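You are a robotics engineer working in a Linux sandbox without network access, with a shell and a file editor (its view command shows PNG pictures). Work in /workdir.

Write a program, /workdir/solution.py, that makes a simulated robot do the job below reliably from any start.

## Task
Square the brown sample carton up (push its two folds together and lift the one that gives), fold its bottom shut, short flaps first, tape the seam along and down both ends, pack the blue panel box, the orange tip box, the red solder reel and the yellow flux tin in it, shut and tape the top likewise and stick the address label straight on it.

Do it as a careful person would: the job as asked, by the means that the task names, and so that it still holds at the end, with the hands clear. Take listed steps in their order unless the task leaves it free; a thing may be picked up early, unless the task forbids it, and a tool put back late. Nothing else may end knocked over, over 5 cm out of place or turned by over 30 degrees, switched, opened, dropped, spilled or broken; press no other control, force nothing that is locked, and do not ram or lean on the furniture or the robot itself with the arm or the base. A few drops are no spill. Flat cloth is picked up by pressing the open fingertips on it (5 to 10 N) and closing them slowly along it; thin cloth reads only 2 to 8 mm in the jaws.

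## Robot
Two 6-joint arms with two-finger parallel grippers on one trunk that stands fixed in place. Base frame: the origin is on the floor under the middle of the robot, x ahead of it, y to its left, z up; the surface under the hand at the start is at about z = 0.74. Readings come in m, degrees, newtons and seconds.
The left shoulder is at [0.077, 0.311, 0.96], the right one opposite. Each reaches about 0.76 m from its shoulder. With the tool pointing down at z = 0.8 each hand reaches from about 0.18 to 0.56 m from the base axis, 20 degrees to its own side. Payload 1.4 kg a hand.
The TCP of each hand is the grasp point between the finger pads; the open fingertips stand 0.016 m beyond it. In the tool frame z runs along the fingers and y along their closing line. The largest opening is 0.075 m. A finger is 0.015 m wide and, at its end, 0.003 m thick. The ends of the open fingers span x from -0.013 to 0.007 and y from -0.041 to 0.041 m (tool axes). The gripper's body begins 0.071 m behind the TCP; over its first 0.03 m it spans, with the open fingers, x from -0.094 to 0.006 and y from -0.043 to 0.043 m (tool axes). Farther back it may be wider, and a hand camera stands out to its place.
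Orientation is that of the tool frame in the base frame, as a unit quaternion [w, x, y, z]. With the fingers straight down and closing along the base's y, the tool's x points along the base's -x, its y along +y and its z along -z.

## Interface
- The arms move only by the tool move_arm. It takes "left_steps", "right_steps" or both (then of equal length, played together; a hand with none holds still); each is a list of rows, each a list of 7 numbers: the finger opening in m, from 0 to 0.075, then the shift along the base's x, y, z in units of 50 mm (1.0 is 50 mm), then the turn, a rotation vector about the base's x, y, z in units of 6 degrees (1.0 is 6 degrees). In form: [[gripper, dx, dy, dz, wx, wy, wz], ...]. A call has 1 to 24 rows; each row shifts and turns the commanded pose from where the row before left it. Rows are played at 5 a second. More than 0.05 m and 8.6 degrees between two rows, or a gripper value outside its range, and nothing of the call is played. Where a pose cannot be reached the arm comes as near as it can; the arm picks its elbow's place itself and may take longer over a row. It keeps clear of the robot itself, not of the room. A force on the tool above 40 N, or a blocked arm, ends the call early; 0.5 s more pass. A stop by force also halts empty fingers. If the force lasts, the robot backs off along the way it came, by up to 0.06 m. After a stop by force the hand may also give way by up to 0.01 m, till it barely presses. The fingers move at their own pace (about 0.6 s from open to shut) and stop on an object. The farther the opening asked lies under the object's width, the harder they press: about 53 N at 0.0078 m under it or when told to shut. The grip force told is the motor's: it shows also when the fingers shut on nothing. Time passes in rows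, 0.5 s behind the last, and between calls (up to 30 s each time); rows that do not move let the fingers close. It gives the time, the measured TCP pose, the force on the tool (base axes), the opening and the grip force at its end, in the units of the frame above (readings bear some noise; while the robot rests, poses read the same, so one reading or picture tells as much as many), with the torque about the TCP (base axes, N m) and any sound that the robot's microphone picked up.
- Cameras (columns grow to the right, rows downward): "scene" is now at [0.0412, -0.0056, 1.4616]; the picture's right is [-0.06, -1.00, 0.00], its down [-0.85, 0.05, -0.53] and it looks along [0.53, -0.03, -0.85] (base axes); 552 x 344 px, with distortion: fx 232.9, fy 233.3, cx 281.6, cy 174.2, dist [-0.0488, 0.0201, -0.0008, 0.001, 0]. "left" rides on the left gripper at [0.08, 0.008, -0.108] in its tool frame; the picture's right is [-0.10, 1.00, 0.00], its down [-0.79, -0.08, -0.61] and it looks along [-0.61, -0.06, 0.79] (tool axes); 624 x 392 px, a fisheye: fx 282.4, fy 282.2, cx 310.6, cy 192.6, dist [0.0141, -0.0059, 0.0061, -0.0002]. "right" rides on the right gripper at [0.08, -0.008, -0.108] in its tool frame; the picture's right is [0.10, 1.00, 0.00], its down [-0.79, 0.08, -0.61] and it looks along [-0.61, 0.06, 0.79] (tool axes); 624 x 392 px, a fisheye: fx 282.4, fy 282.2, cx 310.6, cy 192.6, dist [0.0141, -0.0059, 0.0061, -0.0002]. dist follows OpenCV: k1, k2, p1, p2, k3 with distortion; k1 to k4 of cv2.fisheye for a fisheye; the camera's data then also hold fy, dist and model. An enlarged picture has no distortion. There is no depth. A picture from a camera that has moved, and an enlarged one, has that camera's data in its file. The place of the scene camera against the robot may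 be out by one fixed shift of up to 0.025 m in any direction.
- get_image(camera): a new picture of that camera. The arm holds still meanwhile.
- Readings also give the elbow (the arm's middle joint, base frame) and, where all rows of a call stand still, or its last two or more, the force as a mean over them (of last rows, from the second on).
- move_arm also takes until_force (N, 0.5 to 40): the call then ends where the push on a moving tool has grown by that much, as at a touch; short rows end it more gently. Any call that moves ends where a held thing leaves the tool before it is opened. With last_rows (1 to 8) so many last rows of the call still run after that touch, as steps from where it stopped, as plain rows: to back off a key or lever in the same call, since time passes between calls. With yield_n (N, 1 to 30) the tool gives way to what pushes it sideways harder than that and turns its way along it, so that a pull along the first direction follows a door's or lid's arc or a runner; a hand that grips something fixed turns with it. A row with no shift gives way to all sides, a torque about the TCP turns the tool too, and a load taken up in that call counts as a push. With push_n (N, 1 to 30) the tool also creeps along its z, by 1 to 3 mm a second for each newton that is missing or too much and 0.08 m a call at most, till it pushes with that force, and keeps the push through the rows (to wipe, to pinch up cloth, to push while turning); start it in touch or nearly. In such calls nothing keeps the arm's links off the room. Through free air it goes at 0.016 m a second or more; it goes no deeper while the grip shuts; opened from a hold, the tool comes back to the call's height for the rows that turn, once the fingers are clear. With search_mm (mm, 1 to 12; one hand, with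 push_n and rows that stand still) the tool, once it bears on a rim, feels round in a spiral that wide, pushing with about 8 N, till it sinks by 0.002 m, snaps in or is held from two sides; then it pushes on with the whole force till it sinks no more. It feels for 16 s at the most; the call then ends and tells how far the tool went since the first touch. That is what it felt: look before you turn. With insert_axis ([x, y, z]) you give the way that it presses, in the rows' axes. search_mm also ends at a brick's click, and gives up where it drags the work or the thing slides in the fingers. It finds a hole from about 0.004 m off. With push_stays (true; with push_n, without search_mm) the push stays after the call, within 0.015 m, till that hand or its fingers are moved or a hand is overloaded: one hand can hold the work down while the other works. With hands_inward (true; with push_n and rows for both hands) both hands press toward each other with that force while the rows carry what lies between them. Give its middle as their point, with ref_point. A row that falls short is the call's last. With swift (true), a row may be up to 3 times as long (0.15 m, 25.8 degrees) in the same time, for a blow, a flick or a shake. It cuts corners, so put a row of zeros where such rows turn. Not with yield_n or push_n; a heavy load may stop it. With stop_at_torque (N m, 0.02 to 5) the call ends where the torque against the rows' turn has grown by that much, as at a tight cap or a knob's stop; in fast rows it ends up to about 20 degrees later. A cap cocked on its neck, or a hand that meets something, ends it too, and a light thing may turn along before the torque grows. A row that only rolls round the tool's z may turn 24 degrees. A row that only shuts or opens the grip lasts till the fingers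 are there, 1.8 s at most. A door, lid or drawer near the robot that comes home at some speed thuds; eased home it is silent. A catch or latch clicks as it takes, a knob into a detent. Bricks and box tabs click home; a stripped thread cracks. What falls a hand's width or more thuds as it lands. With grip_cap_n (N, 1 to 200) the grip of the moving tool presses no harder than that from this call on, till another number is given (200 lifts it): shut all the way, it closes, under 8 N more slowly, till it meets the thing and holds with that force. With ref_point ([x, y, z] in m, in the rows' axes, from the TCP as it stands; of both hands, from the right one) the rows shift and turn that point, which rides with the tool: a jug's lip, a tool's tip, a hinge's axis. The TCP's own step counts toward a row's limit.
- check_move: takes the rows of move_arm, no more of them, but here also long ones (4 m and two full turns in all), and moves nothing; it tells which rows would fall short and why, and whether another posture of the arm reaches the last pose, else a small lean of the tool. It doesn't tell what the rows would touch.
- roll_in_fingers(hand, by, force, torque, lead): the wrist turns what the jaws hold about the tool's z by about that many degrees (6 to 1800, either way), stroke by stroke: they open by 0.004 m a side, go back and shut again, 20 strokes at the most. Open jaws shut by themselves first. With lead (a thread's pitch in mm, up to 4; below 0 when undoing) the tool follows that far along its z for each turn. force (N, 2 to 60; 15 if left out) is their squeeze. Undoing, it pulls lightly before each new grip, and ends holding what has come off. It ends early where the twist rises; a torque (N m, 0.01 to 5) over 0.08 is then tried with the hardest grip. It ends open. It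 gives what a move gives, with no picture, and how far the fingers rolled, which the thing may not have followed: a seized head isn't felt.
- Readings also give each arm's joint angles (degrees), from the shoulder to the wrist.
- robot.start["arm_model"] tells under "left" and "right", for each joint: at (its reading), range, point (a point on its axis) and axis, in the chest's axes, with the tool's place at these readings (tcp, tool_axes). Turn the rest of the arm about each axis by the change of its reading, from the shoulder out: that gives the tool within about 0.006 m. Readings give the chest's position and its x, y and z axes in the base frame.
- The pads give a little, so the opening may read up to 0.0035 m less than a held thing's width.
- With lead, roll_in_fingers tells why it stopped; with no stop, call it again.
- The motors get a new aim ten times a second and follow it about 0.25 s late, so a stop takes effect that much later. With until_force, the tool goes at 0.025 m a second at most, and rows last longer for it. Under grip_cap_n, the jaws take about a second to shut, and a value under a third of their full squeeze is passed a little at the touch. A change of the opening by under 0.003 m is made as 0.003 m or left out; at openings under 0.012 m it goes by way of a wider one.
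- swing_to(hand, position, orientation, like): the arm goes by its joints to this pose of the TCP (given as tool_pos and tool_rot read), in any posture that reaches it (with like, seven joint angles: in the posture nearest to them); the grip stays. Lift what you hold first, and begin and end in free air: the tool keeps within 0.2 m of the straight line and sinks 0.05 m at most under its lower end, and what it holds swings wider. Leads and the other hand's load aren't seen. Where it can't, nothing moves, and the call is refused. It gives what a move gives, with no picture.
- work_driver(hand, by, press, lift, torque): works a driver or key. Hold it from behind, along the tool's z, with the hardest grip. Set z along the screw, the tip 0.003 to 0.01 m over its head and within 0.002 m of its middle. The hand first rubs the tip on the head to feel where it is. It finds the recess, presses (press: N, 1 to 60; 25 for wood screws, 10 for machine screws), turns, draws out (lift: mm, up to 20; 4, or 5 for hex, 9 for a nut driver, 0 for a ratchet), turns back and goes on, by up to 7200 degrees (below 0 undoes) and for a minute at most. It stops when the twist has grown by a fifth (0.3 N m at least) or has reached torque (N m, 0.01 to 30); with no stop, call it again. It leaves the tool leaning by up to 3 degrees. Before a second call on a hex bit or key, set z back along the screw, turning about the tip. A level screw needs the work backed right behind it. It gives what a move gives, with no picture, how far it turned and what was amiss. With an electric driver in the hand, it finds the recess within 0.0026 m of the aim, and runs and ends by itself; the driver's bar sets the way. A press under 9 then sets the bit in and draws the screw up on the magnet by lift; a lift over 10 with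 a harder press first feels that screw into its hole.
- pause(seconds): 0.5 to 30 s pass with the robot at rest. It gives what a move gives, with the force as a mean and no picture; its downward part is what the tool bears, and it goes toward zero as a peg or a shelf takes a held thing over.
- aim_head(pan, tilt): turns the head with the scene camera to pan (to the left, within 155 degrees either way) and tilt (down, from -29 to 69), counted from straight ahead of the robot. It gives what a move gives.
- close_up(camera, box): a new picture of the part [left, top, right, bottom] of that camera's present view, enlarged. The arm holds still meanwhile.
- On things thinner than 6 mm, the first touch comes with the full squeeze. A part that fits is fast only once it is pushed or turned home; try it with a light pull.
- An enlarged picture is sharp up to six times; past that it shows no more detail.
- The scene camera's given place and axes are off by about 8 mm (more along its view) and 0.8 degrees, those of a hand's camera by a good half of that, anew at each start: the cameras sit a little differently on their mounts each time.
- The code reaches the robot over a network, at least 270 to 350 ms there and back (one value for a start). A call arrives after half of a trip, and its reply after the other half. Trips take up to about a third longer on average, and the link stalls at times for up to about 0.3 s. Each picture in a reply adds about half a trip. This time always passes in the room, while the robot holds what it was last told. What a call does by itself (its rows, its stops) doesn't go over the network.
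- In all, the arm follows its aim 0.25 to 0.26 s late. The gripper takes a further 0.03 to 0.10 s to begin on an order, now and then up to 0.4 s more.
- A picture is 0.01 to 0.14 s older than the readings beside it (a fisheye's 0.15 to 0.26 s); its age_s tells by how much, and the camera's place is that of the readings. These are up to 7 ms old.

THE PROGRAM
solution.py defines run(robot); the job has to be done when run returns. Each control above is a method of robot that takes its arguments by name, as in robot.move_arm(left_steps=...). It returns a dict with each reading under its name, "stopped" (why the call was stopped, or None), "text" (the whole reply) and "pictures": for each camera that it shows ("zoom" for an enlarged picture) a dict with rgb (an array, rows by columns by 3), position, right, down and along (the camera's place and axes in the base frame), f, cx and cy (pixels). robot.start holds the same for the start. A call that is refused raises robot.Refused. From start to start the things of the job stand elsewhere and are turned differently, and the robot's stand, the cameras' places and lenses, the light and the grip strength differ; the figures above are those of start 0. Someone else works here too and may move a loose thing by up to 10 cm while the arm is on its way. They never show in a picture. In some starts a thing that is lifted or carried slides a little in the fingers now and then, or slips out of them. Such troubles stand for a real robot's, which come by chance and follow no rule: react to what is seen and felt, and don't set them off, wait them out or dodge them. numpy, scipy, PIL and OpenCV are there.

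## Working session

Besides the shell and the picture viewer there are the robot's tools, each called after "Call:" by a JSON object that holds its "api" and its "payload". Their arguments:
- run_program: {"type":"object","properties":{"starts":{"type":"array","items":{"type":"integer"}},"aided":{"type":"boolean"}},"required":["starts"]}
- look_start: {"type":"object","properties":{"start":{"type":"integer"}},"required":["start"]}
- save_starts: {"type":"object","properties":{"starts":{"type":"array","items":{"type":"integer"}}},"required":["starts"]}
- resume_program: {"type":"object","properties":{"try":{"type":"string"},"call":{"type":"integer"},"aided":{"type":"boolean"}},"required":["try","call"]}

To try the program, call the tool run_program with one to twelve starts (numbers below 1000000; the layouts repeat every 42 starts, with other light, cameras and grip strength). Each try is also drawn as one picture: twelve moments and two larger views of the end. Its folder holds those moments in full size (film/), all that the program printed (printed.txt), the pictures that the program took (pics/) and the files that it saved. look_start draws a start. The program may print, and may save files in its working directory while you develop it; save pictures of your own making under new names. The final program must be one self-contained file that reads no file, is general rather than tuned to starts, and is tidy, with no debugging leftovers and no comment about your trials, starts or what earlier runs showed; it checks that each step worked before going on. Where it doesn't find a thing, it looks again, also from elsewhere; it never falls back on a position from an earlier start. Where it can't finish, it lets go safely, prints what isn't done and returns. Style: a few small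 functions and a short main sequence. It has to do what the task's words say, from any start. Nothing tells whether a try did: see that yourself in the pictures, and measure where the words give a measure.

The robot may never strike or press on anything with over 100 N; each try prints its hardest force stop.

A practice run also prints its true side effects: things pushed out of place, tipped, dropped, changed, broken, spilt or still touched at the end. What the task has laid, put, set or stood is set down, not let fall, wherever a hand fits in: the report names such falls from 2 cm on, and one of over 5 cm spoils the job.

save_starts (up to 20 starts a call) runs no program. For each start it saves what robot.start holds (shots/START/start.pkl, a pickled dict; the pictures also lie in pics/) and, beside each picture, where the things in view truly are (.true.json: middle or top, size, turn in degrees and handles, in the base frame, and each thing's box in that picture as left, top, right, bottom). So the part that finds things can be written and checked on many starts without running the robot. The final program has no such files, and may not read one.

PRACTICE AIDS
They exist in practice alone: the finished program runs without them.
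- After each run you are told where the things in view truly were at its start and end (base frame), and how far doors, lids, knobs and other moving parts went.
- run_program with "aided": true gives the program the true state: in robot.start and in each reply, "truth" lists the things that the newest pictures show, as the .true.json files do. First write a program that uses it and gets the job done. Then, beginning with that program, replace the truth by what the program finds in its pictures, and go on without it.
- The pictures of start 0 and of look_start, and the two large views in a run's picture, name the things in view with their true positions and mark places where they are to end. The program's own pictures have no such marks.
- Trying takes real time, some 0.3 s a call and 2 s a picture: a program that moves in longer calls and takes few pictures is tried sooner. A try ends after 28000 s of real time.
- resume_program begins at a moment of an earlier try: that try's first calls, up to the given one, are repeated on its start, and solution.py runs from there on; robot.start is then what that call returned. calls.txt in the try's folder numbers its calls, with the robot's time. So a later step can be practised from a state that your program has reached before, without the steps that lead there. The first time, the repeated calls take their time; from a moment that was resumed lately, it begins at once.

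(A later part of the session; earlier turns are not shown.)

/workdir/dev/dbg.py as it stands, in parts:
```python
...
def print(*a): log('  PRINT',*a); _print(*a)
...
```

```bash
cd /workdir; sed -n '/^--- open/,$p' runs/146_start26/log.txt | python3 -c "
import sys,re
for l in sys.stdin:
    l=re.sub(r' q \[[^\]]*\] \[[^\]]*\] lead \[[^\]]*\]','',l); l=re.sub(r' +',' ',l); l=re.sub(r' [lrfb][bt]f=-?\d+| bw=\d+| lw=\d+','',l); print(l[:125].rstrip())
" | head -120
```

```text
--- open (0, 0)
#68 t=144 find carton (0.413,-0.028,-86,2) m0.04 err -1,-2,0 tilt 0 rw=2
#70 L [ 0 -2 3] [0 0 2] w0 R [ 4 -1 2] [0 0 1] w59 [414 -26] -86.0 0 rw=2
#72 L [ 0 -1 1] [0 0 2] w0 R [ 0 0 -1] [2 0 0] w59 [414 -26] -86.0 0 rw=2
#74 L [ 0 0 11] [-10 7 17] w0 R [0 1 7] [-2 0 5] w59 [414 -26] -86.0 0 rw=2
#76 L [ 1 -1 1] [0 0 3] w0 [414 -26] -86.0 0 rw=2
#78 R [-1 0 -3] [ 2 -1 0] w59 [414 -26] -86.0 0 rw=2
#80 R [-1 0 0] [1 0 0] w59 [414 -26] -86.0 0 rw=2
#82 R [ 1 -3 0] [ 2 -2 -1] w59 [414 -16] -87.0 0 rw=2
#84 L [ 1 -5 2] [-1 6 1] w0 R [-2 7 1] [ 0 -5 0] w60 [414 -16] -87.0 0 rw=2
#86 L [ 3 -8 4] [-2 10 0] w0 R [-5 9 0] [ -4 -11 0] w60 [415 -17] -88.0 0 rw=2
#88 L [ 8 -2 4] [ 0 14 -1] w0 R [-13 17 -4] [ 2 -14 -1] w60 [415 -11] -90.0 1 rw=2
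#90 L [10 -1 5] [ 0 14 -2] w0 R [-19 16 -8] [ 0 -14 -1] w60 [415 -11] -91.0 2 rw=2
#92 L [14 0 6] [ 1 12 -2] w0 R [-18 14 -7] [ 1 -13 0] w60 [418 -9] -92.0 4 rw=2
#94 L [16 -2 7] [ 0 11 -2] w0 R [-14 5 -7] [ -3 -12 1] w60 [420 -11] -91.0 8 rw=2
#96 L [13 2 5] [ 0 10 -4] w0 R [-11 -4 -9] [ 1 -12 1] w60 [418 -7] -91.0 11 rw=2
#98 L [-1 5 -3] [-1 1 2] w0 R [ 0 -5 -1] [0 0 0] w59 [411 -9] -87.0 0 rw=2
#100 R [-2 0 -3] [-1 0 0] w59 [411 -9] -87.0 0 rw=2
#102 L [-1 2 -6] [ 0 -1 -2] w0 [410 -9] -87.0 0 rw=2
#103 t=187 find carton (0.409,-0.012,-86,2) m0.04 err -1,-3,0 tilt 0 rw=2
#104 t=187 find carton (0.414,-0.087,-86,0) m0.01 err 1,-3,0 tilt 0 rw=2
#107 t=200 find carton (0.415,-0.087,-86,0) m0.01 err 1,-3,0 tilt 0 rw=2
#109 t=206 find carton (0.418,-0.104,-87,0) m0.01 err 0,-2,0 tilt 0 rw=2
--- open (0.0045, -0.0015)
#112 t=218 find carton (0.413,-0.030,-87,2) m0.04 err -1,-3,0 tilt 0 rw=2
#114 L [-1 -2 0] [ 2 -1 0] w0 R [4 0 3] [-1 0 1] w60 [414 -27] -87.0 0 rw=2
#116 L [-1 0 -1] [1 0 0] w0 R [0 0 0] [0 0 0] w60 [414 -27] -87.0 0 rw=2
#118 L [ 0 -1 11] [-9 5 17] w0 R [0 0 7] [-2 0 4] w60 [414 -27] -87.0 0 rw=2
#120 L [ 0 1 -3] [-3 1 1] w0 [414 -27] -87.0 0 rw=2
#122 L [1 1 0] [-2 1 0] w0 [414 -27] -87.0 0 rw=2
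#124 R [-2 1 -4] [ 4 0 -1] w60 [414 -27] -87.0 0 rw=2
#126 R [ 0 0 -1] [ 0 0 -1] w60 [414 -27] -87.0 0 rw=2
#128 R [-1 -2 1] [ 1 -1 -1] w60 [415 -17] -88.0 0 rw=2
#130 L [-1 -6 3] [-1 3 1] w0 R [-3 6 2] [ 0 -6 0] w60 [413 -19] -88.0 1 rw=2
#132 L [ 2 -10 6] [ 0 10 0] w0 R [-5 6 1] [ 1 -11 0] w61 [415 -21] -88.0 1 rw=2
#134 L [ 5 -5 7] [ 0 15 -1] w0 R [-14 14 -1] [ 1 -15 -3] w61 [415 -16] -90.0 2 rw=2
#136 L [ 9 -5 8] [-1 14 0] w0 R [-19 12 -5] [ -2 -15 -1] w61 [416 -15] -92.0 3 rw=2
#138 L [11 -2 10] [ 0 12 0] w0 R [-19 11 -6] [ -2 -12 0] w61 [417 -13] -92.0 5 rw=2
#140 L [19 -5 15] [ 1 11 -2] w0 R [-17 1 -9] [ 0 -13 1] w61 [423 -16] -93.0 6 rw=2
#142 L [19 -1 12] [-2 12 -1] w0 R [-15 -7 -10] [ 0 -11 1] w61 [422 -12] -93.0 11 rw=2
#144 L [0 3 3] [ 1 0 -2] w0 R [-1 -5 -2] [1 0 0] w60 [413 -13] -88.0 0 rw=2
#146 R [-1 -2 -3] [ 0 0 -1] w60 [413 -13] -88.0 0 rw=2
#148 L [-3 0 0] [ 1 0 -2] w0 [413 -13] -88.0 0 rw=2
#149 t=264 find carton (0.411,-0.016,-87,2) m0.04 err -2,-3,0 tilt 0 rw=2
#150 t=264 find carton (0.416,-0.091,-87,0) m0.01 err 0,-3,1 tilt 0 rw=2
#153 t=277 find carton (0.417,-0.091,-88,0) m0.01 err 1,-3,0 tilt 0 rw=2
#155 t=283 find carton (0.418,-0.104,-86,0) m0.01 err 1,-2,0 tilt 0 rw=2
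--- open (0, -0.002)
#158 t=295 find carton (0.412,-0.029,-86,2) m0.04 err -1,-2,0 tilt 0 rw=2
#160 L [-1 -3 0] [ 0 -2 3] w0 R [ 2 -2 1] [0 0 0] w60 [413 -27] -87.0 0 rw=2
#162 L [-1 0 0] [-1 1 0] w0 R [1 0 0] [ 1 0 -1] w60 [413 -27] -87.0 0 rw=2
#164 L [ 2 0 11] [-6 3 13] w0 R [1 1 7] [-2 1 4] w60 [413 -27] -87.0 0 rw=2
#166 L [ 3 -1 1] [ 0 0 -1] w0 [413 -27] -87.0 0 rw=2
#168 R [ 0 1 -3] [ 4 -1 -2] w60 [413 -27] -87.0 0 rw=2
#170 R [-2 1 -1] [0 0 0] w60 [413 -27] -87.0 0 rw=2
#172 R [0 0 0] [ 2 -1 -2] w60 [413 -27] -87.0 0 rw=2
#174 R [ 1 -3 1] [ 0 -1 0] w60 [413 -17] -87.0 0 rw=2
#176 L [ 1 -5 2] [1 6 3] w0 R [-2 7 2] [ 0 -6 0] w60 [412 -18] -87.0 0 rw=2
#178 L [ 2 -8 3] [ 0 11 0] w0 R [-5 8 2] [-2 -8 0] w61 [411 -18] -88.0 0 rw=2
#180 L [ 5 -2 3] [-2 14 1] w0 R [-15 16 -1] [ -3 -13 0] w61 [411 -12] -90.0 1 rw=2
#182 L [7 0 4] [ 1 14 -1] w0 R [-18 17 -3] [ 0 -15 0] w61 [412 -10] -91.0 2 rw=2
#184 L [9 1 5] [ 0 13 -3] w0 R [-15 14 -5] [ 4 -14 0] w61 [413 -10] -91.0 5 rw=2
#186 L [17 -3 10] [ 0 10 -3] w0 R [-13 3 -7] [ -2 -11 0] w61 [419 -13] -92.0 7 rw=2
#188 L [15 0 8] [ 1 11 -4] w0 R [-10 -6 -9] [ 1 -12 1] w61 [418 -9] -91.0 11 rw=2
#190 L [-1 4 -1] [0 0 2] w0 R [-1 -4 -1] [1 0 0] w60 [409 -12] -87.0 0 rw=2
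#192 R [-1 0 -2] [ 1 0 -2] w60 [409 -12] -87.0 0 rw=2
#194 L [-2 2 -5] [ 1 -1 -1] w0 [409 -12] -87.0 0 rw=2
#195 t=342 find carton (0.408,-0.014,-87,2) m0.04 err -1,-2,0 tilt 0 rw=2
#196 t=342 find carton (0.413,-0.089,-86,0) m0.01 err 0,-2,0 tilt 0 rw=2
#199 t=354 find carton (0.413,-0.089,-87,0) m0.01 err 0,-2,0 tilt 0 rw=2
#201 t=360 find carton (0.417,-0.104,-86,0) m0.01 err 0,-3,0 tilt 0 rw=2
--- open (0, 0.002)
#204 t=372 find carton (0.409,-0.028,-86,2) m0.04 err -2,-2,0 tilt 0 rw=2
#206 L [-1 -2 2] [ 0 -2 0] w0 R [ 1 -2 1] [-1 0 2] w60 [411 -26] -86.0 0 rw=2
#208 L [-1 -2 11] [-9 5 18] w0 R [ 1 -1 7] [-1 -1 5] w60 [411 -26] -86.0 0 rw=2
#210 L [ 1 -4 1] [-2 1 2] w0 [411 -26] -86.0 0 rw=2
#212 R [-2 0 -4] [ 4 -1 -1] w60 [411 -26] -86.0 0 rw=2
#214 R [-1 0 -1] [ 3 -1 -1] w60 [411 -26] -86.0 0 rw=2
#216 R [ 2 -5 1] [ 2 -2 1] w60 [410 -18] -86.0 0 rw=2
#218 L [ 0 -7 2] [-2 7 5] w0 R [-2 5 2] [-1 -4 0] w60 [410 -18] -86.0 0 rw=2
#220 L [ 2 -7 3] [-5 11 2] w0 R [-4 9 2] [ 1 -10 -2] w61 [411 -17] -87.0 0 rw=2
#222 L [ 6 -2 4] [ 0 14 0] w0 R [-12 16 -2] [ 1 -15 0] w61 [411 -11] -89.0 0 rw=4
#224 L [ 7 -1 3] [ 0 14 0] w0 R [-18 16 -4] [ -1 -16 1] w61 [410 -11] -90.0 0 rw=7
#226 L [7 0 4] [-1 14 -1] w0 R [-14 16 -3] [ 1 -12 1] w61 [411 -10] -89.0 0 rw=14
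#228 L [16 -3 9] [ 0 10 -2] w0 R [-15 11 -5] [ -3 -10 1] w61 [416 -14] -91.0 2 rw=24
#230 L [21 -6 15] [ 0 10 -1] w0 R [-13 8 -2] [ 0 -11 3] w60 [419 -18] -92.0 4 rw=40
#232 L [21 -9 21] [0 8 0] w0 R [-9 9 0] [ 0 -7 5] w52 [421 -41] -92.0 6 rw=58
#234 L [ 11 -13 11] [-1 7 -1] w0 R [-3 9 4] [-1 -7 7] w52 [417 -45] -89.0 4 rw=58
#236 L [-8 -5 -3] [-2 5 0] w0 R [ 6 4 -4] [-1 -4 2] w44 [410 -57] -84.0 1 rw=62
#238 L [-5 -4 -2] [-1 5 -1] w0 R [ 5 5 -4] [ 1 -4 4] w44 [411 -57] -84.0 1 rw=63
#240 L [ 3 6 -1] [ 1 4 -2] w0 R [-1 -2 -8] [ 1 -4 3] w35 [415 -68] -88.0 1 rw=69
#242 L [ 2 7 -4] [1 4 0] w0 R [-1 -2 -5] [ 1 -4 3] w27 [416 -85] -88.0 1 rw=81
#244 L [1 0 0] [-1 4 -1] w0 R [ 0 2 -4] [-3 -2 4] w27 [416 -92] -87.0 2 rw=86
#246 L [ 1 -7 7] [0 1 1] w0 R [ 1 1 -2] [ 1 -2 2] w27 [ 419 -119] -87.0 4 rw=103
#248 L [ 0 -8 6] [1 1 1] w0 R [ 1 2 -2] [ 0 -1 2] w27 [ 418 -120] -87.0 3 rw=104
#250 L [ 3 -1 4] [0 0 0] w0 R [ 2 -1 -2] [0 0 4] w27 [ 418 -122] -87.0 0 rw=112
#252 L [-18 9 -24] [ 1 -4 0] w0 [ 418 -122] -87.0 0 rw=112
#255 R [ 2 0 -2] [0 0 4] w26 [ 418 -122] -87.0 0 rw=121
#257 R [-2 -2 -5] [-1 1 4] w26 [ 418 -126] -87.0 0 rw=130
#259 R [ -2 -10 -7] [-2 1 5] w26 [ 419 -137] -87.0 0 rw=135
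#262 R [ 5 -11 -5] [4 2 0] w27 [ 419 -139] -87.0 0 rw=128
#264 R [ 0 -5 -3] [0 0 0] w27 [ 419 -138] -87.0 0 rw=117
#266 R [ 0 -1 0] [-1 0 0] w27 [ 419 -138] -87.0 0 rw=104
#268 R [1 0 1] [ 0 0 -1] w27 [ 419 -138] -87.0 0 rw=97
#270 R [1 1 3] [-1 0 1] w30 [ 419 -138] -87.0 0 rw=93
#272 L [-2 -2 -2] [ 0 -1 0] w0 R [1 0 3] [5 0 1] w30 [ 419 -138] -87.0 0 rw=93
#274 R [ 0 0 -4] [ 0 1 -3] w30 [ 419 -138] -87.0 0 rw=93
#276 L [19 10 -5] [-2 -3 -3] w0 [ 419 -138] -87.0 0 rw=93
#277 t=490 find carton (0.419,-0.139,-86,94) m0.01 err 0,-1,0 tilt 0 rw=93
== t call 277 t=490
real 564 sim 490 calls 277
```

```bash
cd /workdir; cat src/g_carry.py src/h_flaps.py
```

```text
# ---------------------------------------------------------------- moving the squared carton

LYING = Item('card tape', (LENGTH, .175, WIDTH), 180)   # on its side, with the bottom shut
OPEN_TOP = Standing(UPRIGHT, 'short')


def work_spot(bench, yaw):
    """A place that suits both arms, and where the carton has room to turn."""
    def score(spot):
        return min(bench.room(spot.at(z=.02)[None], CARTON), .19) - .25 * norm(spot.at() - vec(.39, -.02, TABLE))
    return max((Spot(x, y, yaw) for x in np.arange(max(.3, bench.near + .105), .52, .01)
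                for y in np.arange(-.12, .12, .01)), key=score)


def pinched(bench, path, half, force, lever=0.):
    """Stages that carry the carton between two fingertips.

    path lists their middle, the way from left to right, and how far the hands are swung about it;
    each presses by `lever` beside the middle of its wall, which helps to turn the carton.
    """
    def way(hand, lean, tilt, roll):
        def aim(middle, azimuth, swing=0., off=0.):
            inward, away = SIDE[hand] * heading(azimuth), heading(azimuth + 90)
            axes = rot(np.cross(away, Z), tilt + swing) @ leaning(heading(180 + SIDE[hand] * roll), 0, inward, lean)
            point = middle - (half + off) * inward - SIDE[hand] * lever * away
            return touching(point, axes, inward).pressing(force * inward * (off == 0))
        return [aim(*path[0], off=.04).moved(.03 * Z), aim(*path[0], off=.012), *(aim(*place) for place in path),
                aim(*path[-1], off=.012), aim(*path[-1], off=.04).moved(.03 * Z)]
    return together(way, bench.obstacles(CARTON), (30, 24), (0, 15, -15, 30, -30, 45, -45), (50, 42, 65))


def carry(bench, plan):
    arms = bench.arms
    near, *path, off, above = bench.approach(CARTON, lambda spot: plan(spot)[0])
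    arms.follow(near)
    if arms.stroke(*path):
        arms.follow(path[-1], limit=5, tries=4)         # the soft arms trail behind a heavy carton
        arms.lead = {hand: np.zeros(6) for hand in SIDE}
        arms.stroke(off, above)


def tip_over(bench):
    """Lifts the carton by its end walls, swings its taped bottom away by a quarter turn, and sets it down."""
    def plan(spot):
        start, end = spot.at(0, -.045, .113), goal.at(0, .025, .123)
        path = [(start + part * (end - start) + rise * (TABLE + .182 - start[2]) * Z,
                 spot.yaw + part * (goal.yaw - spot.yaw), swing)
                for part, rise, swing in ((0, 0, 30), (0, .5, 18), (.2, 1, 0), (.6, 1, -15), (1, .9, -30), (1, .4, -30), (1, 0, -30))]
        return pinched(bench, path, LENGTH / 2, 11)

    standing, goal = bench.kinds[CARTON], work_spot(bench, -90)
    for _ in range(3):
        bring(bench, -90, .03)
        carry(bench, plan)
        bench.park()
        bench.spots[CARTON] = goal
        for kind, place in ((LYING, ((.01, .075), (WIDTH, WIDTH))), (OPEN_TOP, ((-WIDTH / 2, -WIDTH / 2), (.025, .08)))):
            bench.kinds[CARTON] = kind                  # where the blue print is tells how it came to rest
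            wall = bench.find(CARTON).box((-.1, .1), *place).corners()
            if bench.detail.share([wall], 'blue sheen table') > .025:
                return
        bench.kinds[CARTON], bench.spots[CARTON] = standing, bench.spots[CARTON]._replace(bend=90)
    raise Trouble('the carton does not tip over')


def stand_up(bench, kind=Sleeve(), bend=90):
    """Scoops up the near upper flap, carries the carton by it, and tips it over its far lower edge at the work spot."""
    def plan(spot):
        def way(hand, first, skew, last, offset):
            def aim(pitch, slope, width=0., part=0., lift=0.):
                bent = (slope - pitch) * (width == 0) + 4 * part * (width > 0)
                body = spot.toward(goal, part).axes @ spin(0, -pitch)
                foot = (1 - part) * spot.at(lean, (kind.rim + FLAP) / 2, lift) + part * goal.at(0, -WIDTH / 2, lift)
                axes = body @ spin(0, pitch - slope) @ spin(2, -SIDE[hand] * skew) @ frame(Y, -SIDE[hand] * X)
                edge = foot + body @ vec(-SIDE[hand] * offset, -kind.rim - FLAP * cos(bent), .155 + FLAP * sin(bent))
                return Aim(edge, axes, width, vec(0, -SIDE[hand] * width / 2 * (1 - part), -.022))

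            start = aim(0, first, .062).opened(.075)
            scoop = [aim(part * first, first, width) for part, width in ((.2, .06), (.5, .04), (.75, .022), (.85, 0))]
            carried = [aim(slope - 4, slope, 0, part, .014) for part, slope in np.linspace((0, first), (1, last), 6)]
            return [start.moved(-.07 * start.axes[:, 2]), start, *scoop, aim(first - 19, first), *carried,
                    aim(last - 6, last, 0, 1), aim(last, last, .014, 1), aim(90, last, .035, 1)]
        lean = .153 * cos(spot.bend) * (bend == 90)
        return either(way, bench.obstacles(CARTON), (20, 30, 40, 50), (20, 30, 10), (84, 78, 72), (0, .04))[0]

    arms, goal = bench.arms, work_spot(bench, -90)
    for _ in range(4):
        bench.park()
        if isinstance(bench.kinds[CARTON], Tube) and bench.spots[CARTON].bend < 72:
            square_up(bench)
            bench.park()
        stages = bench.approach(CARTON, plan)
        hand, = stages[0]
        arms.follow(stages[0])
        arms.glide(*stages[1:5], step=.008)
        arms.wait(.5)
        if arms.width(hand) > .001 and arms.glide(*stages[5:], step=.01):
            bench.kinds[CARTON], bench.spots[CARTON] = kind, goal._replace(bend=bend)
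        arms.let_go(hand, .04)
        bench.find(CARTON)
        if bench.kinds[CARTON] is kind:
            return
    raise Trouble('the carton cannot be stood up')


def turn_over(bench):
    tip_over(bench)
    if bench.kinds[CARTON] is LYING:
        stand_up(bench, OPEN_TOP, 0)


def shear(bench, spot):
    """How far the sleeve's walls are from square, by the upper edges of its ends and the foot of its near wall."""
    view, short, across = bench.detail, heading(spot.yaw + spot.bend), heading(spot.yaw + spot.bend - 90)
    ends = [view.edge_turn('card tape', spot.at(s * .114, 0, .246), .07 * short, s * across)
            for s in (1, -1) if s * (view.origin - spot.at()) @ across < .095]
    near = -np.sign(short[0])
    foot = view.edge_turn('card tape', spot.at() + near * WIDTH / 2 * short, .1 * spot.axes[:, 0], near * spot.axes[:, 1])
    return spot.bend - 90 + np.mean([turn for turn in ends if turn is not None] or [0]) - (foot or 0)


def true_up(bench):
    """Open jaws astride the two sharper corners press them together, under the camera, till the walls are square."""
    def plan(spot):
        def way(hand, flip, lean):
            wall = -SIDE[hand] * spot.axes[:, 0], -SIDE[hand] * sense * heading(spot.yaw + spot.bend)
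            corner, out = spot.at(z=.22) + (LENGTH * wall[0] + WIDTH * wall[1]) / 2, unit(wall[0] + wall[1])
            aim = Aim(corner, leaning(flip * out, 0, outward(hand, corner), lean), .04)
            return [aim.moved(.012 * out + .06 * Z), aim.moved(.012 * out), aim.moved(-.035 * out)]
        return together(way, bench.obstacles(CARTON), (1, -1), (30, 20, 40))[0]

    arms = bench.arms
    for _ in range(4):
        off = shear(bench, bench.find(CARTON))
        if abs(off) < 2.3:
            return
        sense = -np.sign(off)
        stage, _ = bench.approach(CARTON, plan)
        arms.follow(stage)
        inward, step, spot = unit(stage['right'].point - stage['left'].point), .012, bench.spots[CARTON]
        for _ in range(25):
            stage = {hand: aim.moved(SIDE[hand] * step * inward) for hand, aim in stage.items()}
            spot = arms.glide(stage, step=.005) and bench.match(CARTON, bench.close_on(CARTON, spot), [spot])
            if not spot or (off := -sense * shear(bench, spot)) < 1:
                break
            step = np.clip(.0007 * off, .0015, .006)
        arms.glide(*({hand: aim.moved(-SIDE[hand] * .02 * inward + rise * Z) for hand, aim in stage.items()} for rise in (0, .07)))
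    raise Trouble('the carton does not stay square')


def bring(bench, yaw, within=.018):
    """Slides and turns the standing carton to the work spot, at this yaw."""
    kind = bench.kinds[CARTON]
    force, height = (6, kind.rim - .025) if isinstance(kind, Sleeve) else (8, kind.rim - .046)
    lever = .021 * (kind.rim == UPRIGHT)                # packed, it is hard to turn
    for _ in range(7):
        goal = work_spot(bench, yaw)
        if bench.spots[CARTON].apart(goal) < within:
            return

        def stroke(spot):
            sense = np.sign(goal.yaw - spot.yaw)
            azimuth = wrap(spot.yaw + 88 + 8 * sense, 90) - 88 - 8 * sense
            turn = np.clip(goal.yaw - spot.yaw, -138 - azimuth, -36 - azimuth)
            return azimuth, goal._replace(yaw=spot.yaw + turn, bend=spot.bend)

        def plan(spot):
            azimuth, end = stroke(spot)
            places = [spot.toward(end, part) for part in np.linspace(0, 1, 7)]
            path = [(place.at(z=height + .004 * (place is not places[0])), azimuth + place.yaw - spot.yaw) for place in places]
            half = LENGTH / 2 if abs(sin(azimuth - spot.yaw)) < .5 else WIDTH / 2
            return pinched(bench, path, half, force, lever * np.clip((end.yaw - spot.yaw) / 30, -1, 1))

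        carry(bench, plan)
        start = bench.spots[CARTON]
        end = bench.spots[CARTON] = stroke(start)[1]
        seen, halfway = bench.find(CARTON), (start.yaw + end.yaw) / 2
        bench.spots[CARTON] = seen._replace(yaw=halfway + wrap(seen.yaw - halfway, 180))
    raise Trouble('the carton does not come to its place')


# ---------------------------------------------------------------- folding the flaps

def facing(spot, hand):
    """The spot, turned by right angles till its x points to this hand's side."""
    return spot._replace(yaw=90 * SIDE[hand] + wrap(spot.yaw, 90))


def balanced(bench, stages):
    """The empty sleeve slides toward the flap that gives more easily, so the finger there goes lower, and the other higher.

    As the flaps come down, both fingers follow the slide, so as not to slip over a flap's edge.
    """
    def seen():
        view = bench.close_on(CARTON, spot)
        return view.fit(lambda shift: [(Sleeve.colour, [near_wall + shift * Y])], [[0]], np.array([[.002]]))[0]

    spot = bench.spots[CARTON]
    near_wall = spot.box((-LENGTH / 2, LENGTH / 2), (-WIDTH / 2, -WIDTH / 2), (0, .2)).corners()
    yield from stages[:3]
    centred, slide = seen(), 0
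    for stage in stages[3:]:
        lever = np.clip((stage['left'].point[2] - TABLE - Sleeve.rim) / .05, 0, 1)
        slide = seen() - centred if lever > 0 else slide
        low = np.clip(slide, -.01, .01) * lever
        yield {hand: aim.moved((1 - lever) * slide * Y - (1.5 * SIDE[hand] * low + .5 * abs(low)) * Z)
               for hand, aim in stage.items()}


def fold(bench, yaw, plan):
    """Folds two opposite flaps at once, so that the carton stays put, and holds them till their creases have set."""
    arms, empty = bench.arms, isinstance(bench.kinds[CARTON], Sleeve)
    for _ in range(3):
        if empty:                                       # pushed at its ends, it folds flat unless it is square
            bring(bench, yaw, .05)
            true_up(bench)
        else:
            bring(bench, yaw, .018 if bench.spots[CARTON].bend > -15 else .08)
        stages = bench.approach(CARTON, plan)
        done = all(arms.follow(stage, within=.006, tries=4, limit=16, most=.03)
                   for stage in (balanced(bench, stages) if empty else stages))
        done = done and arms.follow(dict(arms.aim), limit=11, most=.022)
        arms.wait(20 if done else .5)
        arms.withdraw(*SIDE, back=.14)
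        if done:
            return
        bench.find(CARTON)
    raise Trouble('the flaps do not fold')


def splay(bench):
    """Bends the short flaps outward, to make room for the grippers."""
    def plan(spot):
        def way(hand, turn, tilt):
            def aim(angle, off=0.):
                flap = side.axes @ spin(1, angle)
                point = side.at(.112, 0, UPRIGHT) + flap @ vec(-.002 - off, 0, .055)
                return touching(point, leaning(heading(side.yaw + SIDE[hand] * turn), tilt), flap[:, 0])
            side = facing(spot, hand)
            return [aim(0, .025).moved(.05 * Z), aim(0, .025), *map(aim, range(0, 81, 10))]
        return together(way, bench.obstacles(CARTON), (0, 12, 24), (20, 28))[0]

    fold(bench, -90, plan)
    bench.spots[CARTON] = bench.spots[CARTON]._replace(bend=-45)
    bench.find(CARTON)


def fold_short(bench):
    """Folds the short flaps far in, so that they spring back to about level."""
    def plan(spot):
        def way(hand, turn):
            def aim(angle, off=0.):
                flap, radius = side.axes @ spin(1, -angle), np.interp(angle, (15, 75, 110), (.054, .05, .058))
                point = flap @ vec(.002 + off, 0, radius) if angle > 0 else FLAP * flap[:, 2] + side.axes @ vec(.002 + off, 0, -.021)
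                axes = leaning(heading(side.yaw + SIDE[hand] * turn), min(42, 168 - angle))
                return touching(side.at(.112, 0, unfolded.rim) + point, axes, -flap[:, 0])
            side = facing(spot, hand)
            angles = [0, *range(10, 40, 5), *range(40, 151, 10)] if empty else range(-60 * (spot.bend < -15), 141, 10)
            return [aim(angles[0], .025).moved(.05 * Z), aim(angles[0], .025), *map(aim, angles)]
        return together(way, bench.obstacles(CARTON) + unfolded.boxes(spot)[-2:], (0, 12, 24))[0]

    unfolded = bench.kinds[CARTON]
    empty = isinstance(unfolded, Sleeve)
    for _ in range(3):
        fold(bench, -90, plan)
        spot = bench.spots[CARTON]
        bench.kinds[CARTON], bench.spots[CARTON] = Standing(unfolded.rim, 'long'), spot._replace(bend=0)
        with suppress(Trouble):
            seen = bench.find(CARTON)
            if bench.misfit(CARTON, seen) < .1 and abs(seen.y - spot.y) < .05:      # one finger alone pushes it aside
                return
        bench.kinds[CARTON], bench.spots[CARTON] = unfolded, bench.spots[CARTON]._replace(bend=90 * empty)
        bench.find(CARTON)
    raise Trouble('the short flaps do not stay folded')


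def fold_long(bench):
    """Each hand's upper finger folds a long flap; the lower one meets the wall, so that neither flap gets far ahead."""
    def plan(spot):
        def way(hand, tilt):
            def aim(gap, up, lean=54):
                axes = rot(out, -SIDE[hand] * tilt) @ leaning(SIDE[hand] * side.axes[:, 1], 0, -out, lean)
                return Aim(side.at(WIDTH / 2 + gap - .066 * cos(lean), 0, bench.kinds[CARTON].rim + up), axes, .066,
                           TIP + vec(-.003, .033 * np.sign(axes[2, 1]), 0))
            side = facing(spot, hand)
            out = side.axes[:, 0]
            return [aim(.07, .1), aim(.064, .053), *(aim(*place) for place in np.linspace((.039, .055), (.011, .049), 5)),
                    *(aim(.004, *place) for place in np.linspace((.044, 54), (.003, 42), 6)), aim(.004, .003, 42).pressing(-5 * Z)]
        return together(way, bench.obstacles(CARTON), (0, 15, -15, 30))[0]

    fold(bench, 0, plan)
    bench.spots[CARTON] = bench.spots[CARTON]._replace(bend=52)
    bench.find(CARTON)
```

```bash
cd /workdir; cat src/i_gun.py src/j_tape.py
```

```text
# ---------------------------------------------------------------- handling the tape gun

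ROLLER, HUB, BALANCE, GUN_WEIGHT = vec(.141, -.05, .029), vec(.037, .0075, .058), vec(.015, 0, .026), 4 * Z
GUN_BALLS = np.vstack([beads((-.14, -.017, .029), (-.02, -.017, .029), .018, 6),
                       beads((.09, -.03, .029), ROLLER, .026, 2),
                       np.c_[vec(.037, .0075, .029) + .028 * spin(2, np.arange(0, 360, 60))[..., 0], np.full(6, .031)]])
TO_MOVE = [Hold(vec(x, -.017, .029), frame(vec(sin(slant), 0, -cos(slant)), -X))
           for x, slant in ((-.06, 18), (-.068, 8), (-.076, 0), (-.088, -10))]
TO_TAPE = Hold(vec(-.05, -.017, .025), frame(vec(sin(10), 0, -cos(10)), X))     # the wrist half a turn round


def over_gun(hold, spot, height, grip=0.):
    return hold.aim(spot.at(*BALANCE) + height * Z, spot.axes, BALANCE, grip)


def holds_gun(bench):
    return .016 < bench.arms.width('right') < .03


def gun_seen(bench, spot, hold):
    """The spot, shifted to where the right hand's camera sees the handle and, if it rides over it, the hub's edge."""
    view = bench.from_hand('right')
    (x, y, _), (on_hub, aside, _) = (((np.vstack([spot.at(), *view.blobs('red', TABLE + z)]) - spot.at()) @ spot.axes).T
                                     for z in (.04, .055))
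    handle = y[(abs(x + .06) < .025) & (abs(y + .017) < .045)] + .017
    shift = np.median(handle) if len(handle) > 100 else 0
    hub = on_hub[(abs(on_hub) < .07) & (abs(aside - shift - .014) < .008)] - .003
    return spot.shifted(np.percentile(hub, 1) if hold is TO_TAPE and len(hub) > 100 else 0, shift)


def find_fallen_gun(bench):
    """Looks for the gun in every way that it can lie."""
    def sightings():
        for patch in bench.wide().blobs('red', TABLE + .04, bench.hiding(GUN))[:3]:
            view = bench.close(np.median(patch, 0), .25)
            guesses = [Spot(*np.median(patch, 0)[:2], yaw).shifted(ahead) for yaw in range(0, 360, 15) for ahead in (-.037, .09)]
            guesses = [guess for guess in guesses if guess.x > bench.near and guess.y > bench.right]
            for roll in (0, 90, -90, 180):
                kind = bench.kinds[GUN] = Gun(roll)
                if spot := guesses and bench.match(GUN, view, guesses):
                    yield view.cover, kind, spot

    for _ in range(2):
        bench.park()
        if best := max(sightings(), default=None):
            _, bench.kinds[GUN], bench.spots[GUN] = best
            return
    raise Trouble('the tape gun is lost')


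def take_gun(bench, hold):
    """Lifts the gun by its handle."""
    def over(spot, *heights):
        return [{'right': over_gun(hold, spot, height, .066)} for height in heights]

    arms = bench.arms
    for _ in range(4):
        arms.follow(*bench.approach(GUN, lambda spot: over(spot, .09, .05)), within=.003, limit=8)
        seen = gun_seen(bench, bench.spots[GUN], hold)
        reached = arms.follow(*over(seen, .045, 0), within=.004, limit=8, tries=2)
        arms.grip('right', 0)
        arms.wait(.5)
        if holds_gun(bench):
            del bench.spots[GUN]
            arms.load['right'] = hold.load(GUN_BALLS)
            arms.glide(*({'right': over_gun(hold, seen, up).pressing(NONE, GUN_WEIGHT)} for up in (.01, .09)), step=.01)
            return
        arms.let_go('right', .06)
        if not reached and seen.x < .33:                # the robot keeps its arm well off its trunk
            drag(bench, GUN, HUB, .04 * X, 12)
    raise Trouble('the tape gun cannot be gripped')


def put_gun(bench, hold, spot):
    """Lays the gun down, or looks for it if it has slipped out on the way."""
    arms = bench.arms
    above, near = ({'right': over_gun(hold, spot, up).pressing(NONE, GUN_WEIGHT)} for up in (.1, .025))
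    if holds_gun(bench):
        bench.go(above)
    if held := holds_gun(bench) and arms.follow(near):
        arms.glide({'right': over_gun(hold, spot, -.002)}, step=.005)
    arms.let_go('right', .06, .08)
    del arms.load['right']
    if held:
        bench.spots[GUN] = spot
        with suppress(Trouble):
            return bench.find(GUN)
    find_fallen_gun(bench)


def gun_rest(bench):
    """A free spot off to the right, where the gun lies so that the hand can take it either way round."""
    def room(spot):
        balls = placed(GUN_BALLS, spot.at(), spot.axes)
        free = min(box.gap(balls).min() for box in bench.furniture[1:] + bench.things(GUN) + TRUNK)
        on_table = min(balls[4:, 0].min() - bench.near, balls[4:, 1].min() - bench.right) - .03
        aside = (np.linalg.norm((balls[:, :2] - (.42, 0)) * (.7, 1), axis=1) - balls[:, 3]).min()
        return min(free / .035, 1) + min(on_table / .02, 0) + 4 * min(aside, .34)

    def ease(spot):
        aims = [over_gun(hold, spot, up, .06) for hold in (TO_MOVE[1], TO_TAPE) for up in (0, .1)]
        return comfort('right', aims, bench.obstacles(GUN) + [TRUNK[0]._replace(half=TRUNK[0].half + .015)]).min()

    spots = [Spot(x, y, angle_of(x - .06, y + .3) + turn) for x in np.arange(.22, .56, .02)
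             for y in np.arange(-.6, -.15, .025) for turn in (70, 85, 100, -70, -85, -100)]
    return max(sorted(spots, key=room)[-600:], key=lambda spot: room(spot) + 2 * min(ease(spot), .6))


def easiest_hold(bench, *spots):
    """The hold that suits the gun best at all these spots, and its score."""
    holds = [*TO_MOVE, TO_TAPE]
    scores = [comfort('right', [over_gun(hold, spot, up, .06) for spot in spots for up in (0, .09)],
                      bench.obstacles(GUN)).min().clip(max=.7) for hold in holds]
    return holds[np.argmax(scores)], max(scores)


def topple_gun(bench):
    """A fingertip tips the gun from its edge onto its side."""
    def plan(spot):
        def way(hand, lean, turn):
            out, toward = outward(hand, spot.at()), -axes[:, 2]
            aim = touching(origin + axes @ HUB + .04 * Z, leaning(spin(2, turn) @ -out, 0, out, lean), toward)
            return [aim.moved(on * toward + up * Z) for on, up in ((-.025, .06), (-.025, 0), (.055, 0), (.055, .06))]
        origin, axes = bench.kinds[GUN].pose(spot)
        return either(way, bench.obstacles(GUN), (15, 30, 42, 54), (0, 45, -45))[0]

    near, *stages = bench.approach(GUN, plan)
    bench.arms.follow(near)
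    bench.arms.stroke(*stages)
    find_fallen_gun(bench)


def flip_gun(bench):
    """Lets the upturned gun swing down from a light grip on its handle's end, and lays it down the right way up."""
    def arc(spot, side, camera, angles, grip=0.):
        axes = spot.axes @ frame(vec(sin(18), 0, -cos(18)), camera * X)
        return [Aim(spot.at(.14 - .27 * cos(angle), .017 * side, .029 + .3 * sin(angle)), axes, grip, NONE) for angle in angles]

    arms, spot = bench.arms, bench.spots.pop(GUN)
    (camera,), _ = easiest('right', lambda _, camera: arc(spot, 1, camera, (0, 90)), bench.obstacles(), (-1, 1))
    above, *down = ({'right': aim} for aim in arc(spot, 1, camera, (20, 10, 0), .066))
    bench.go(above)
    arms.follow(*down, limit=8)
    arms.grip('right', 0, grip_cap_n=8)
    arms.wait(1.5)
    arms.glide(*({'right': aim} for aim in arc(spot, 1, camera, range(0, 91, 15))))
    arms.load['right'] = beads((0, 0, .04), (0, 0, .22), .06, 4)
    above, *down = ({'right': aim} for aim in arc(bench.gun_rest, -1, -camera, range(90, -1, -10)))
    bench.go(above)
    arms.glide(*down, step=.008)
    arms.let_go('right', .06)
    arms.grip('right', .06, grip_cap_n=200)
    del arms.load['right']
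    find_fallen_gun(bench)


def move_gun(bench, goal):
    """Brings the gun to the goal, on its proper side, from wherever it lies."""
    for enough in np.linspace(.4, 0, 10):
        spot, roll = bench.spots[GUN], bench.kinds[GUN].roll
        if roll == 0 and spot.apart(goal._replace(yaw=spot.yaw + wrap(goal.yaw - spot.yaw))) < .04:
            return
        if abs(roll) == 90:
            topple_gun(bench)
        elif easiest_hold(bench, spot)[1] < enough:
            by_trunk = spot.at(-.09)[0] < .33 and spot.y < -.2
            drag(bench, GUN, HUB * (1, cos(roll), 1), .045 * X if by_trunk else .08 * unit(vec(.4, -.33, TABLE) - spot.at()), 12)
        elif roll:
            flip_gun(bench)
        else:
            end = goal if easiest_hold(bench, spot, goal)[1] > 0 else bench.gun_rest
            hold = easiest_hold(bench, spot, end)[0]
            take_gun(bench, hold)
            put_gun(bench, hold, end)
    raise Trouble('the tape gun does not come to its place')


# ---------------------------------------------------------------- taping

def on_top(bench, spot, x=0., y=0., z=0.):
    return spot.at(x, y, bench.kinds[CARTON].rim + .0035 + z)


def holding_shut(bench, spot):
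    """The left fingers, astride the seam toward its left end, close both long flaps and hold them down."""
    def way(hand, tilt):
        def aim(angle):
            width = np.clip(2 * (.0765 - .056 * sin(angle) + .003 * cos(angle)), .058, .075)    # well clear of the seam
            return Aim(on_top(bench, spot, -.078, 0, .056 * cos(angle)), leaning(-spot.axes[:, 0], tilt), width, TIP + .006 * X)
        return [aim(45).moved(.06 * Z), aim(45).moved(.01 * Z),
                *(aim(angle).pressing(NONE, -5 * Z) for angle in (55, 65, 75, 85)), aim(90).pressing(-12 * Z)]
    return either(way, bench.obstacles(CARTON), (42, 34, 26), hands=['left'])[0]


def rolling(bench, spot, x, z, push=NONE):
    """The gun upright, its roller at this place over the seam."""
    axes = spot.axes @ np.column_stack([-Z, X, -Y])
    return TO_TAPE.aim(on_top(bench, spot, x, 0, z), axes, ROLLER).pressing(spot.axes @ push, GUN_WEIGHT)


def roller_error(bench):
    """The level shift from where the scene camera sees the held gun's roller to where the arm reads it."""
    arms = bench.arms
    roller, axes = arms.point('right', arms.aim['right'].at), arms.pose('right')[1] @ TO_TAPE.axes.T
    view, parts = bench.close(roller + .04 * Z, .12), Gun().looks(Spot(0, 0, 0))

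    def looks(values):
        turned = rot(roller - view.origin, values[2]) @ axes
        return [(colours, [roller - vec(*values[:2], 0) + (solid - TABLE * Z - ROLLER) @ turned.T for solid in solids])
                for colours, solids in parts]

    guesses = list(product(np.linspace(-.045, .045, 7), np.linspace(-.045, .045, 7), [0]))
    values = view.fit(looks, guesses, np.array([(.002, 0, 0), (0, .002, 0), (0, 0, 1), (0, .002, 1), (0, .002, -1)]))
    if norm(values[:2]) > .07:
        raise Trouble('the tape gun has shifted in the hand')
    return vec(*values[:2], 0)


def roll_tape(bench, spot):
    """Rolls tape up the right end wall, over its edge, and along the seam to past its middle."""
    arms, error = bench.arms, np.zeros(3)

    def roll(x, z, push=NONE):
        if not holds_gun(bench):
            raise Trouble('the tape gun slipped out')
        aim = rolling(bench, spot, x, z, push).moved(error)
        if push.any():
            felt = arms.feel('right', aim)
            error[:] += felt
            if felt[2] < -.014:
                raise Trouble('the roller slid off the carton')
        elif not arms.follow({'right': aim}, within=.003, limit=9, tries=4):
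            raise Trouble('the tape gun was stopped')

    def climb():
        """Goes on up with a light push till the wall ends. Returns how far in the roller has got by then."""
        for z in np.arange(-.018, .04, .007):
            aim = rolling(bench, spot, .126, z, -4 * X).moved(error)
            if (past := -arms.feel('right', aim) @ spot.axes[:, 0]) > .007:
                error[2] = arms.point('right', aim.at)[2] - on_top(bench, spot, z=.0125)[2]
                return .126 - past
        raise Trouble('the edge of the carton is not felt')

    roll(.19, .01)
    error += roller_error(bench)
    roll(.16, -.02)
    roll(.15, -.055)
    arms.sounds = ''
    for press in (2, 3.5):
        roll(.126, -.055, -press * X)
    for z in (-.055, -.055, -.045, -.035, -.025):
        roll(.126, z, -6 * X)
    start = min(climb(), .1)
    if 'rip' not in arms.sounds:
        raise Trouble('the tape does not stick')
    roll(start, .018)
    for press in (2, 4):
        roll(start, .0125, -press * Z)
    with suppress(Trouble):                             # the left hand may be in the way toward the end
        for x in np.linspace(start, -.022, 8):
            roll(x, .0125, -6 * Z)


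def lay_strip(bench):
    """One strip of tape while the left hand holds the flaps shut; whether the gun rolled all the way."""
    arms, rolled = bench.arms, False
    bring(bench, -40)
    bench.park('left')
    take_gun(bench, TO_TAPE)
    try:
        bench.approach(CARTON, lambda spot: [{'right': rolling(bench, spot, .195, .04)}])
        if not holds_gun(bench):
            raise Trouble('the tape gun slipped out')
        arms.follow(*bench.approach(CARTON, lambda spot: holding_shut(bench, spot)), limit=12, tries=2)
        bench.spots[CARTON] = bench.spots[CARTON]._replace(bend=90)
        roll_tape(bench, bench.find(CARTON))
        rolled = True
    except Trouble as trouble:
        print('Taping once more, as %s.' % trouble)
    here = arms.aim['right']._replace(point=arms.point('right', arms.aim['right'].at), push=NONE)
    arms.lead['right'] = np.zeros(6)
    arms.glide(*({'right': here.moved(up * Z + .007 * bench.spots[CARTON].axes[:, 0])} for up in (.04, .135)))   # parts the tape
    arms.withdraw('left')
    put_gun(bench, TO_TAPE, bench.gun_rest)
    move_gun(bench, bench.gun_rest)
    bench.park()
    bench.find(CARTON)
    return rolled


def taped(bench):
    """Whether the seam differs in hue from the card beside it, all along its +x half."""
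    spot = bench.spots[CARTON]
    view = bench.close_on(CARTON, spot)
    for x in np.linspace(0, .1, 6):
        card, *tape = (view.hue_at([on_top(bench, spot, x, y) for y in places]) for places in ((-.05, .05), [-.011], [.011]))
        if min(norm(hue - card) for hue in tape) < .1:
            return False
    return True


def tape_seam(bench):
    """Two strips, each from an end wall to past the middle."""
    for turn in (0, -180):
        bench.spots[CARTON] = bench.spots[CARTON].shifted(turn=turn)
        for _ in range(4):
            if lay_strip(bench) and taped(bench):
                break
            if bench.spots[CARTON].bend < 45:
                fold_long(bench)
        else:
            raise Trouble('the seam is not taped')
```

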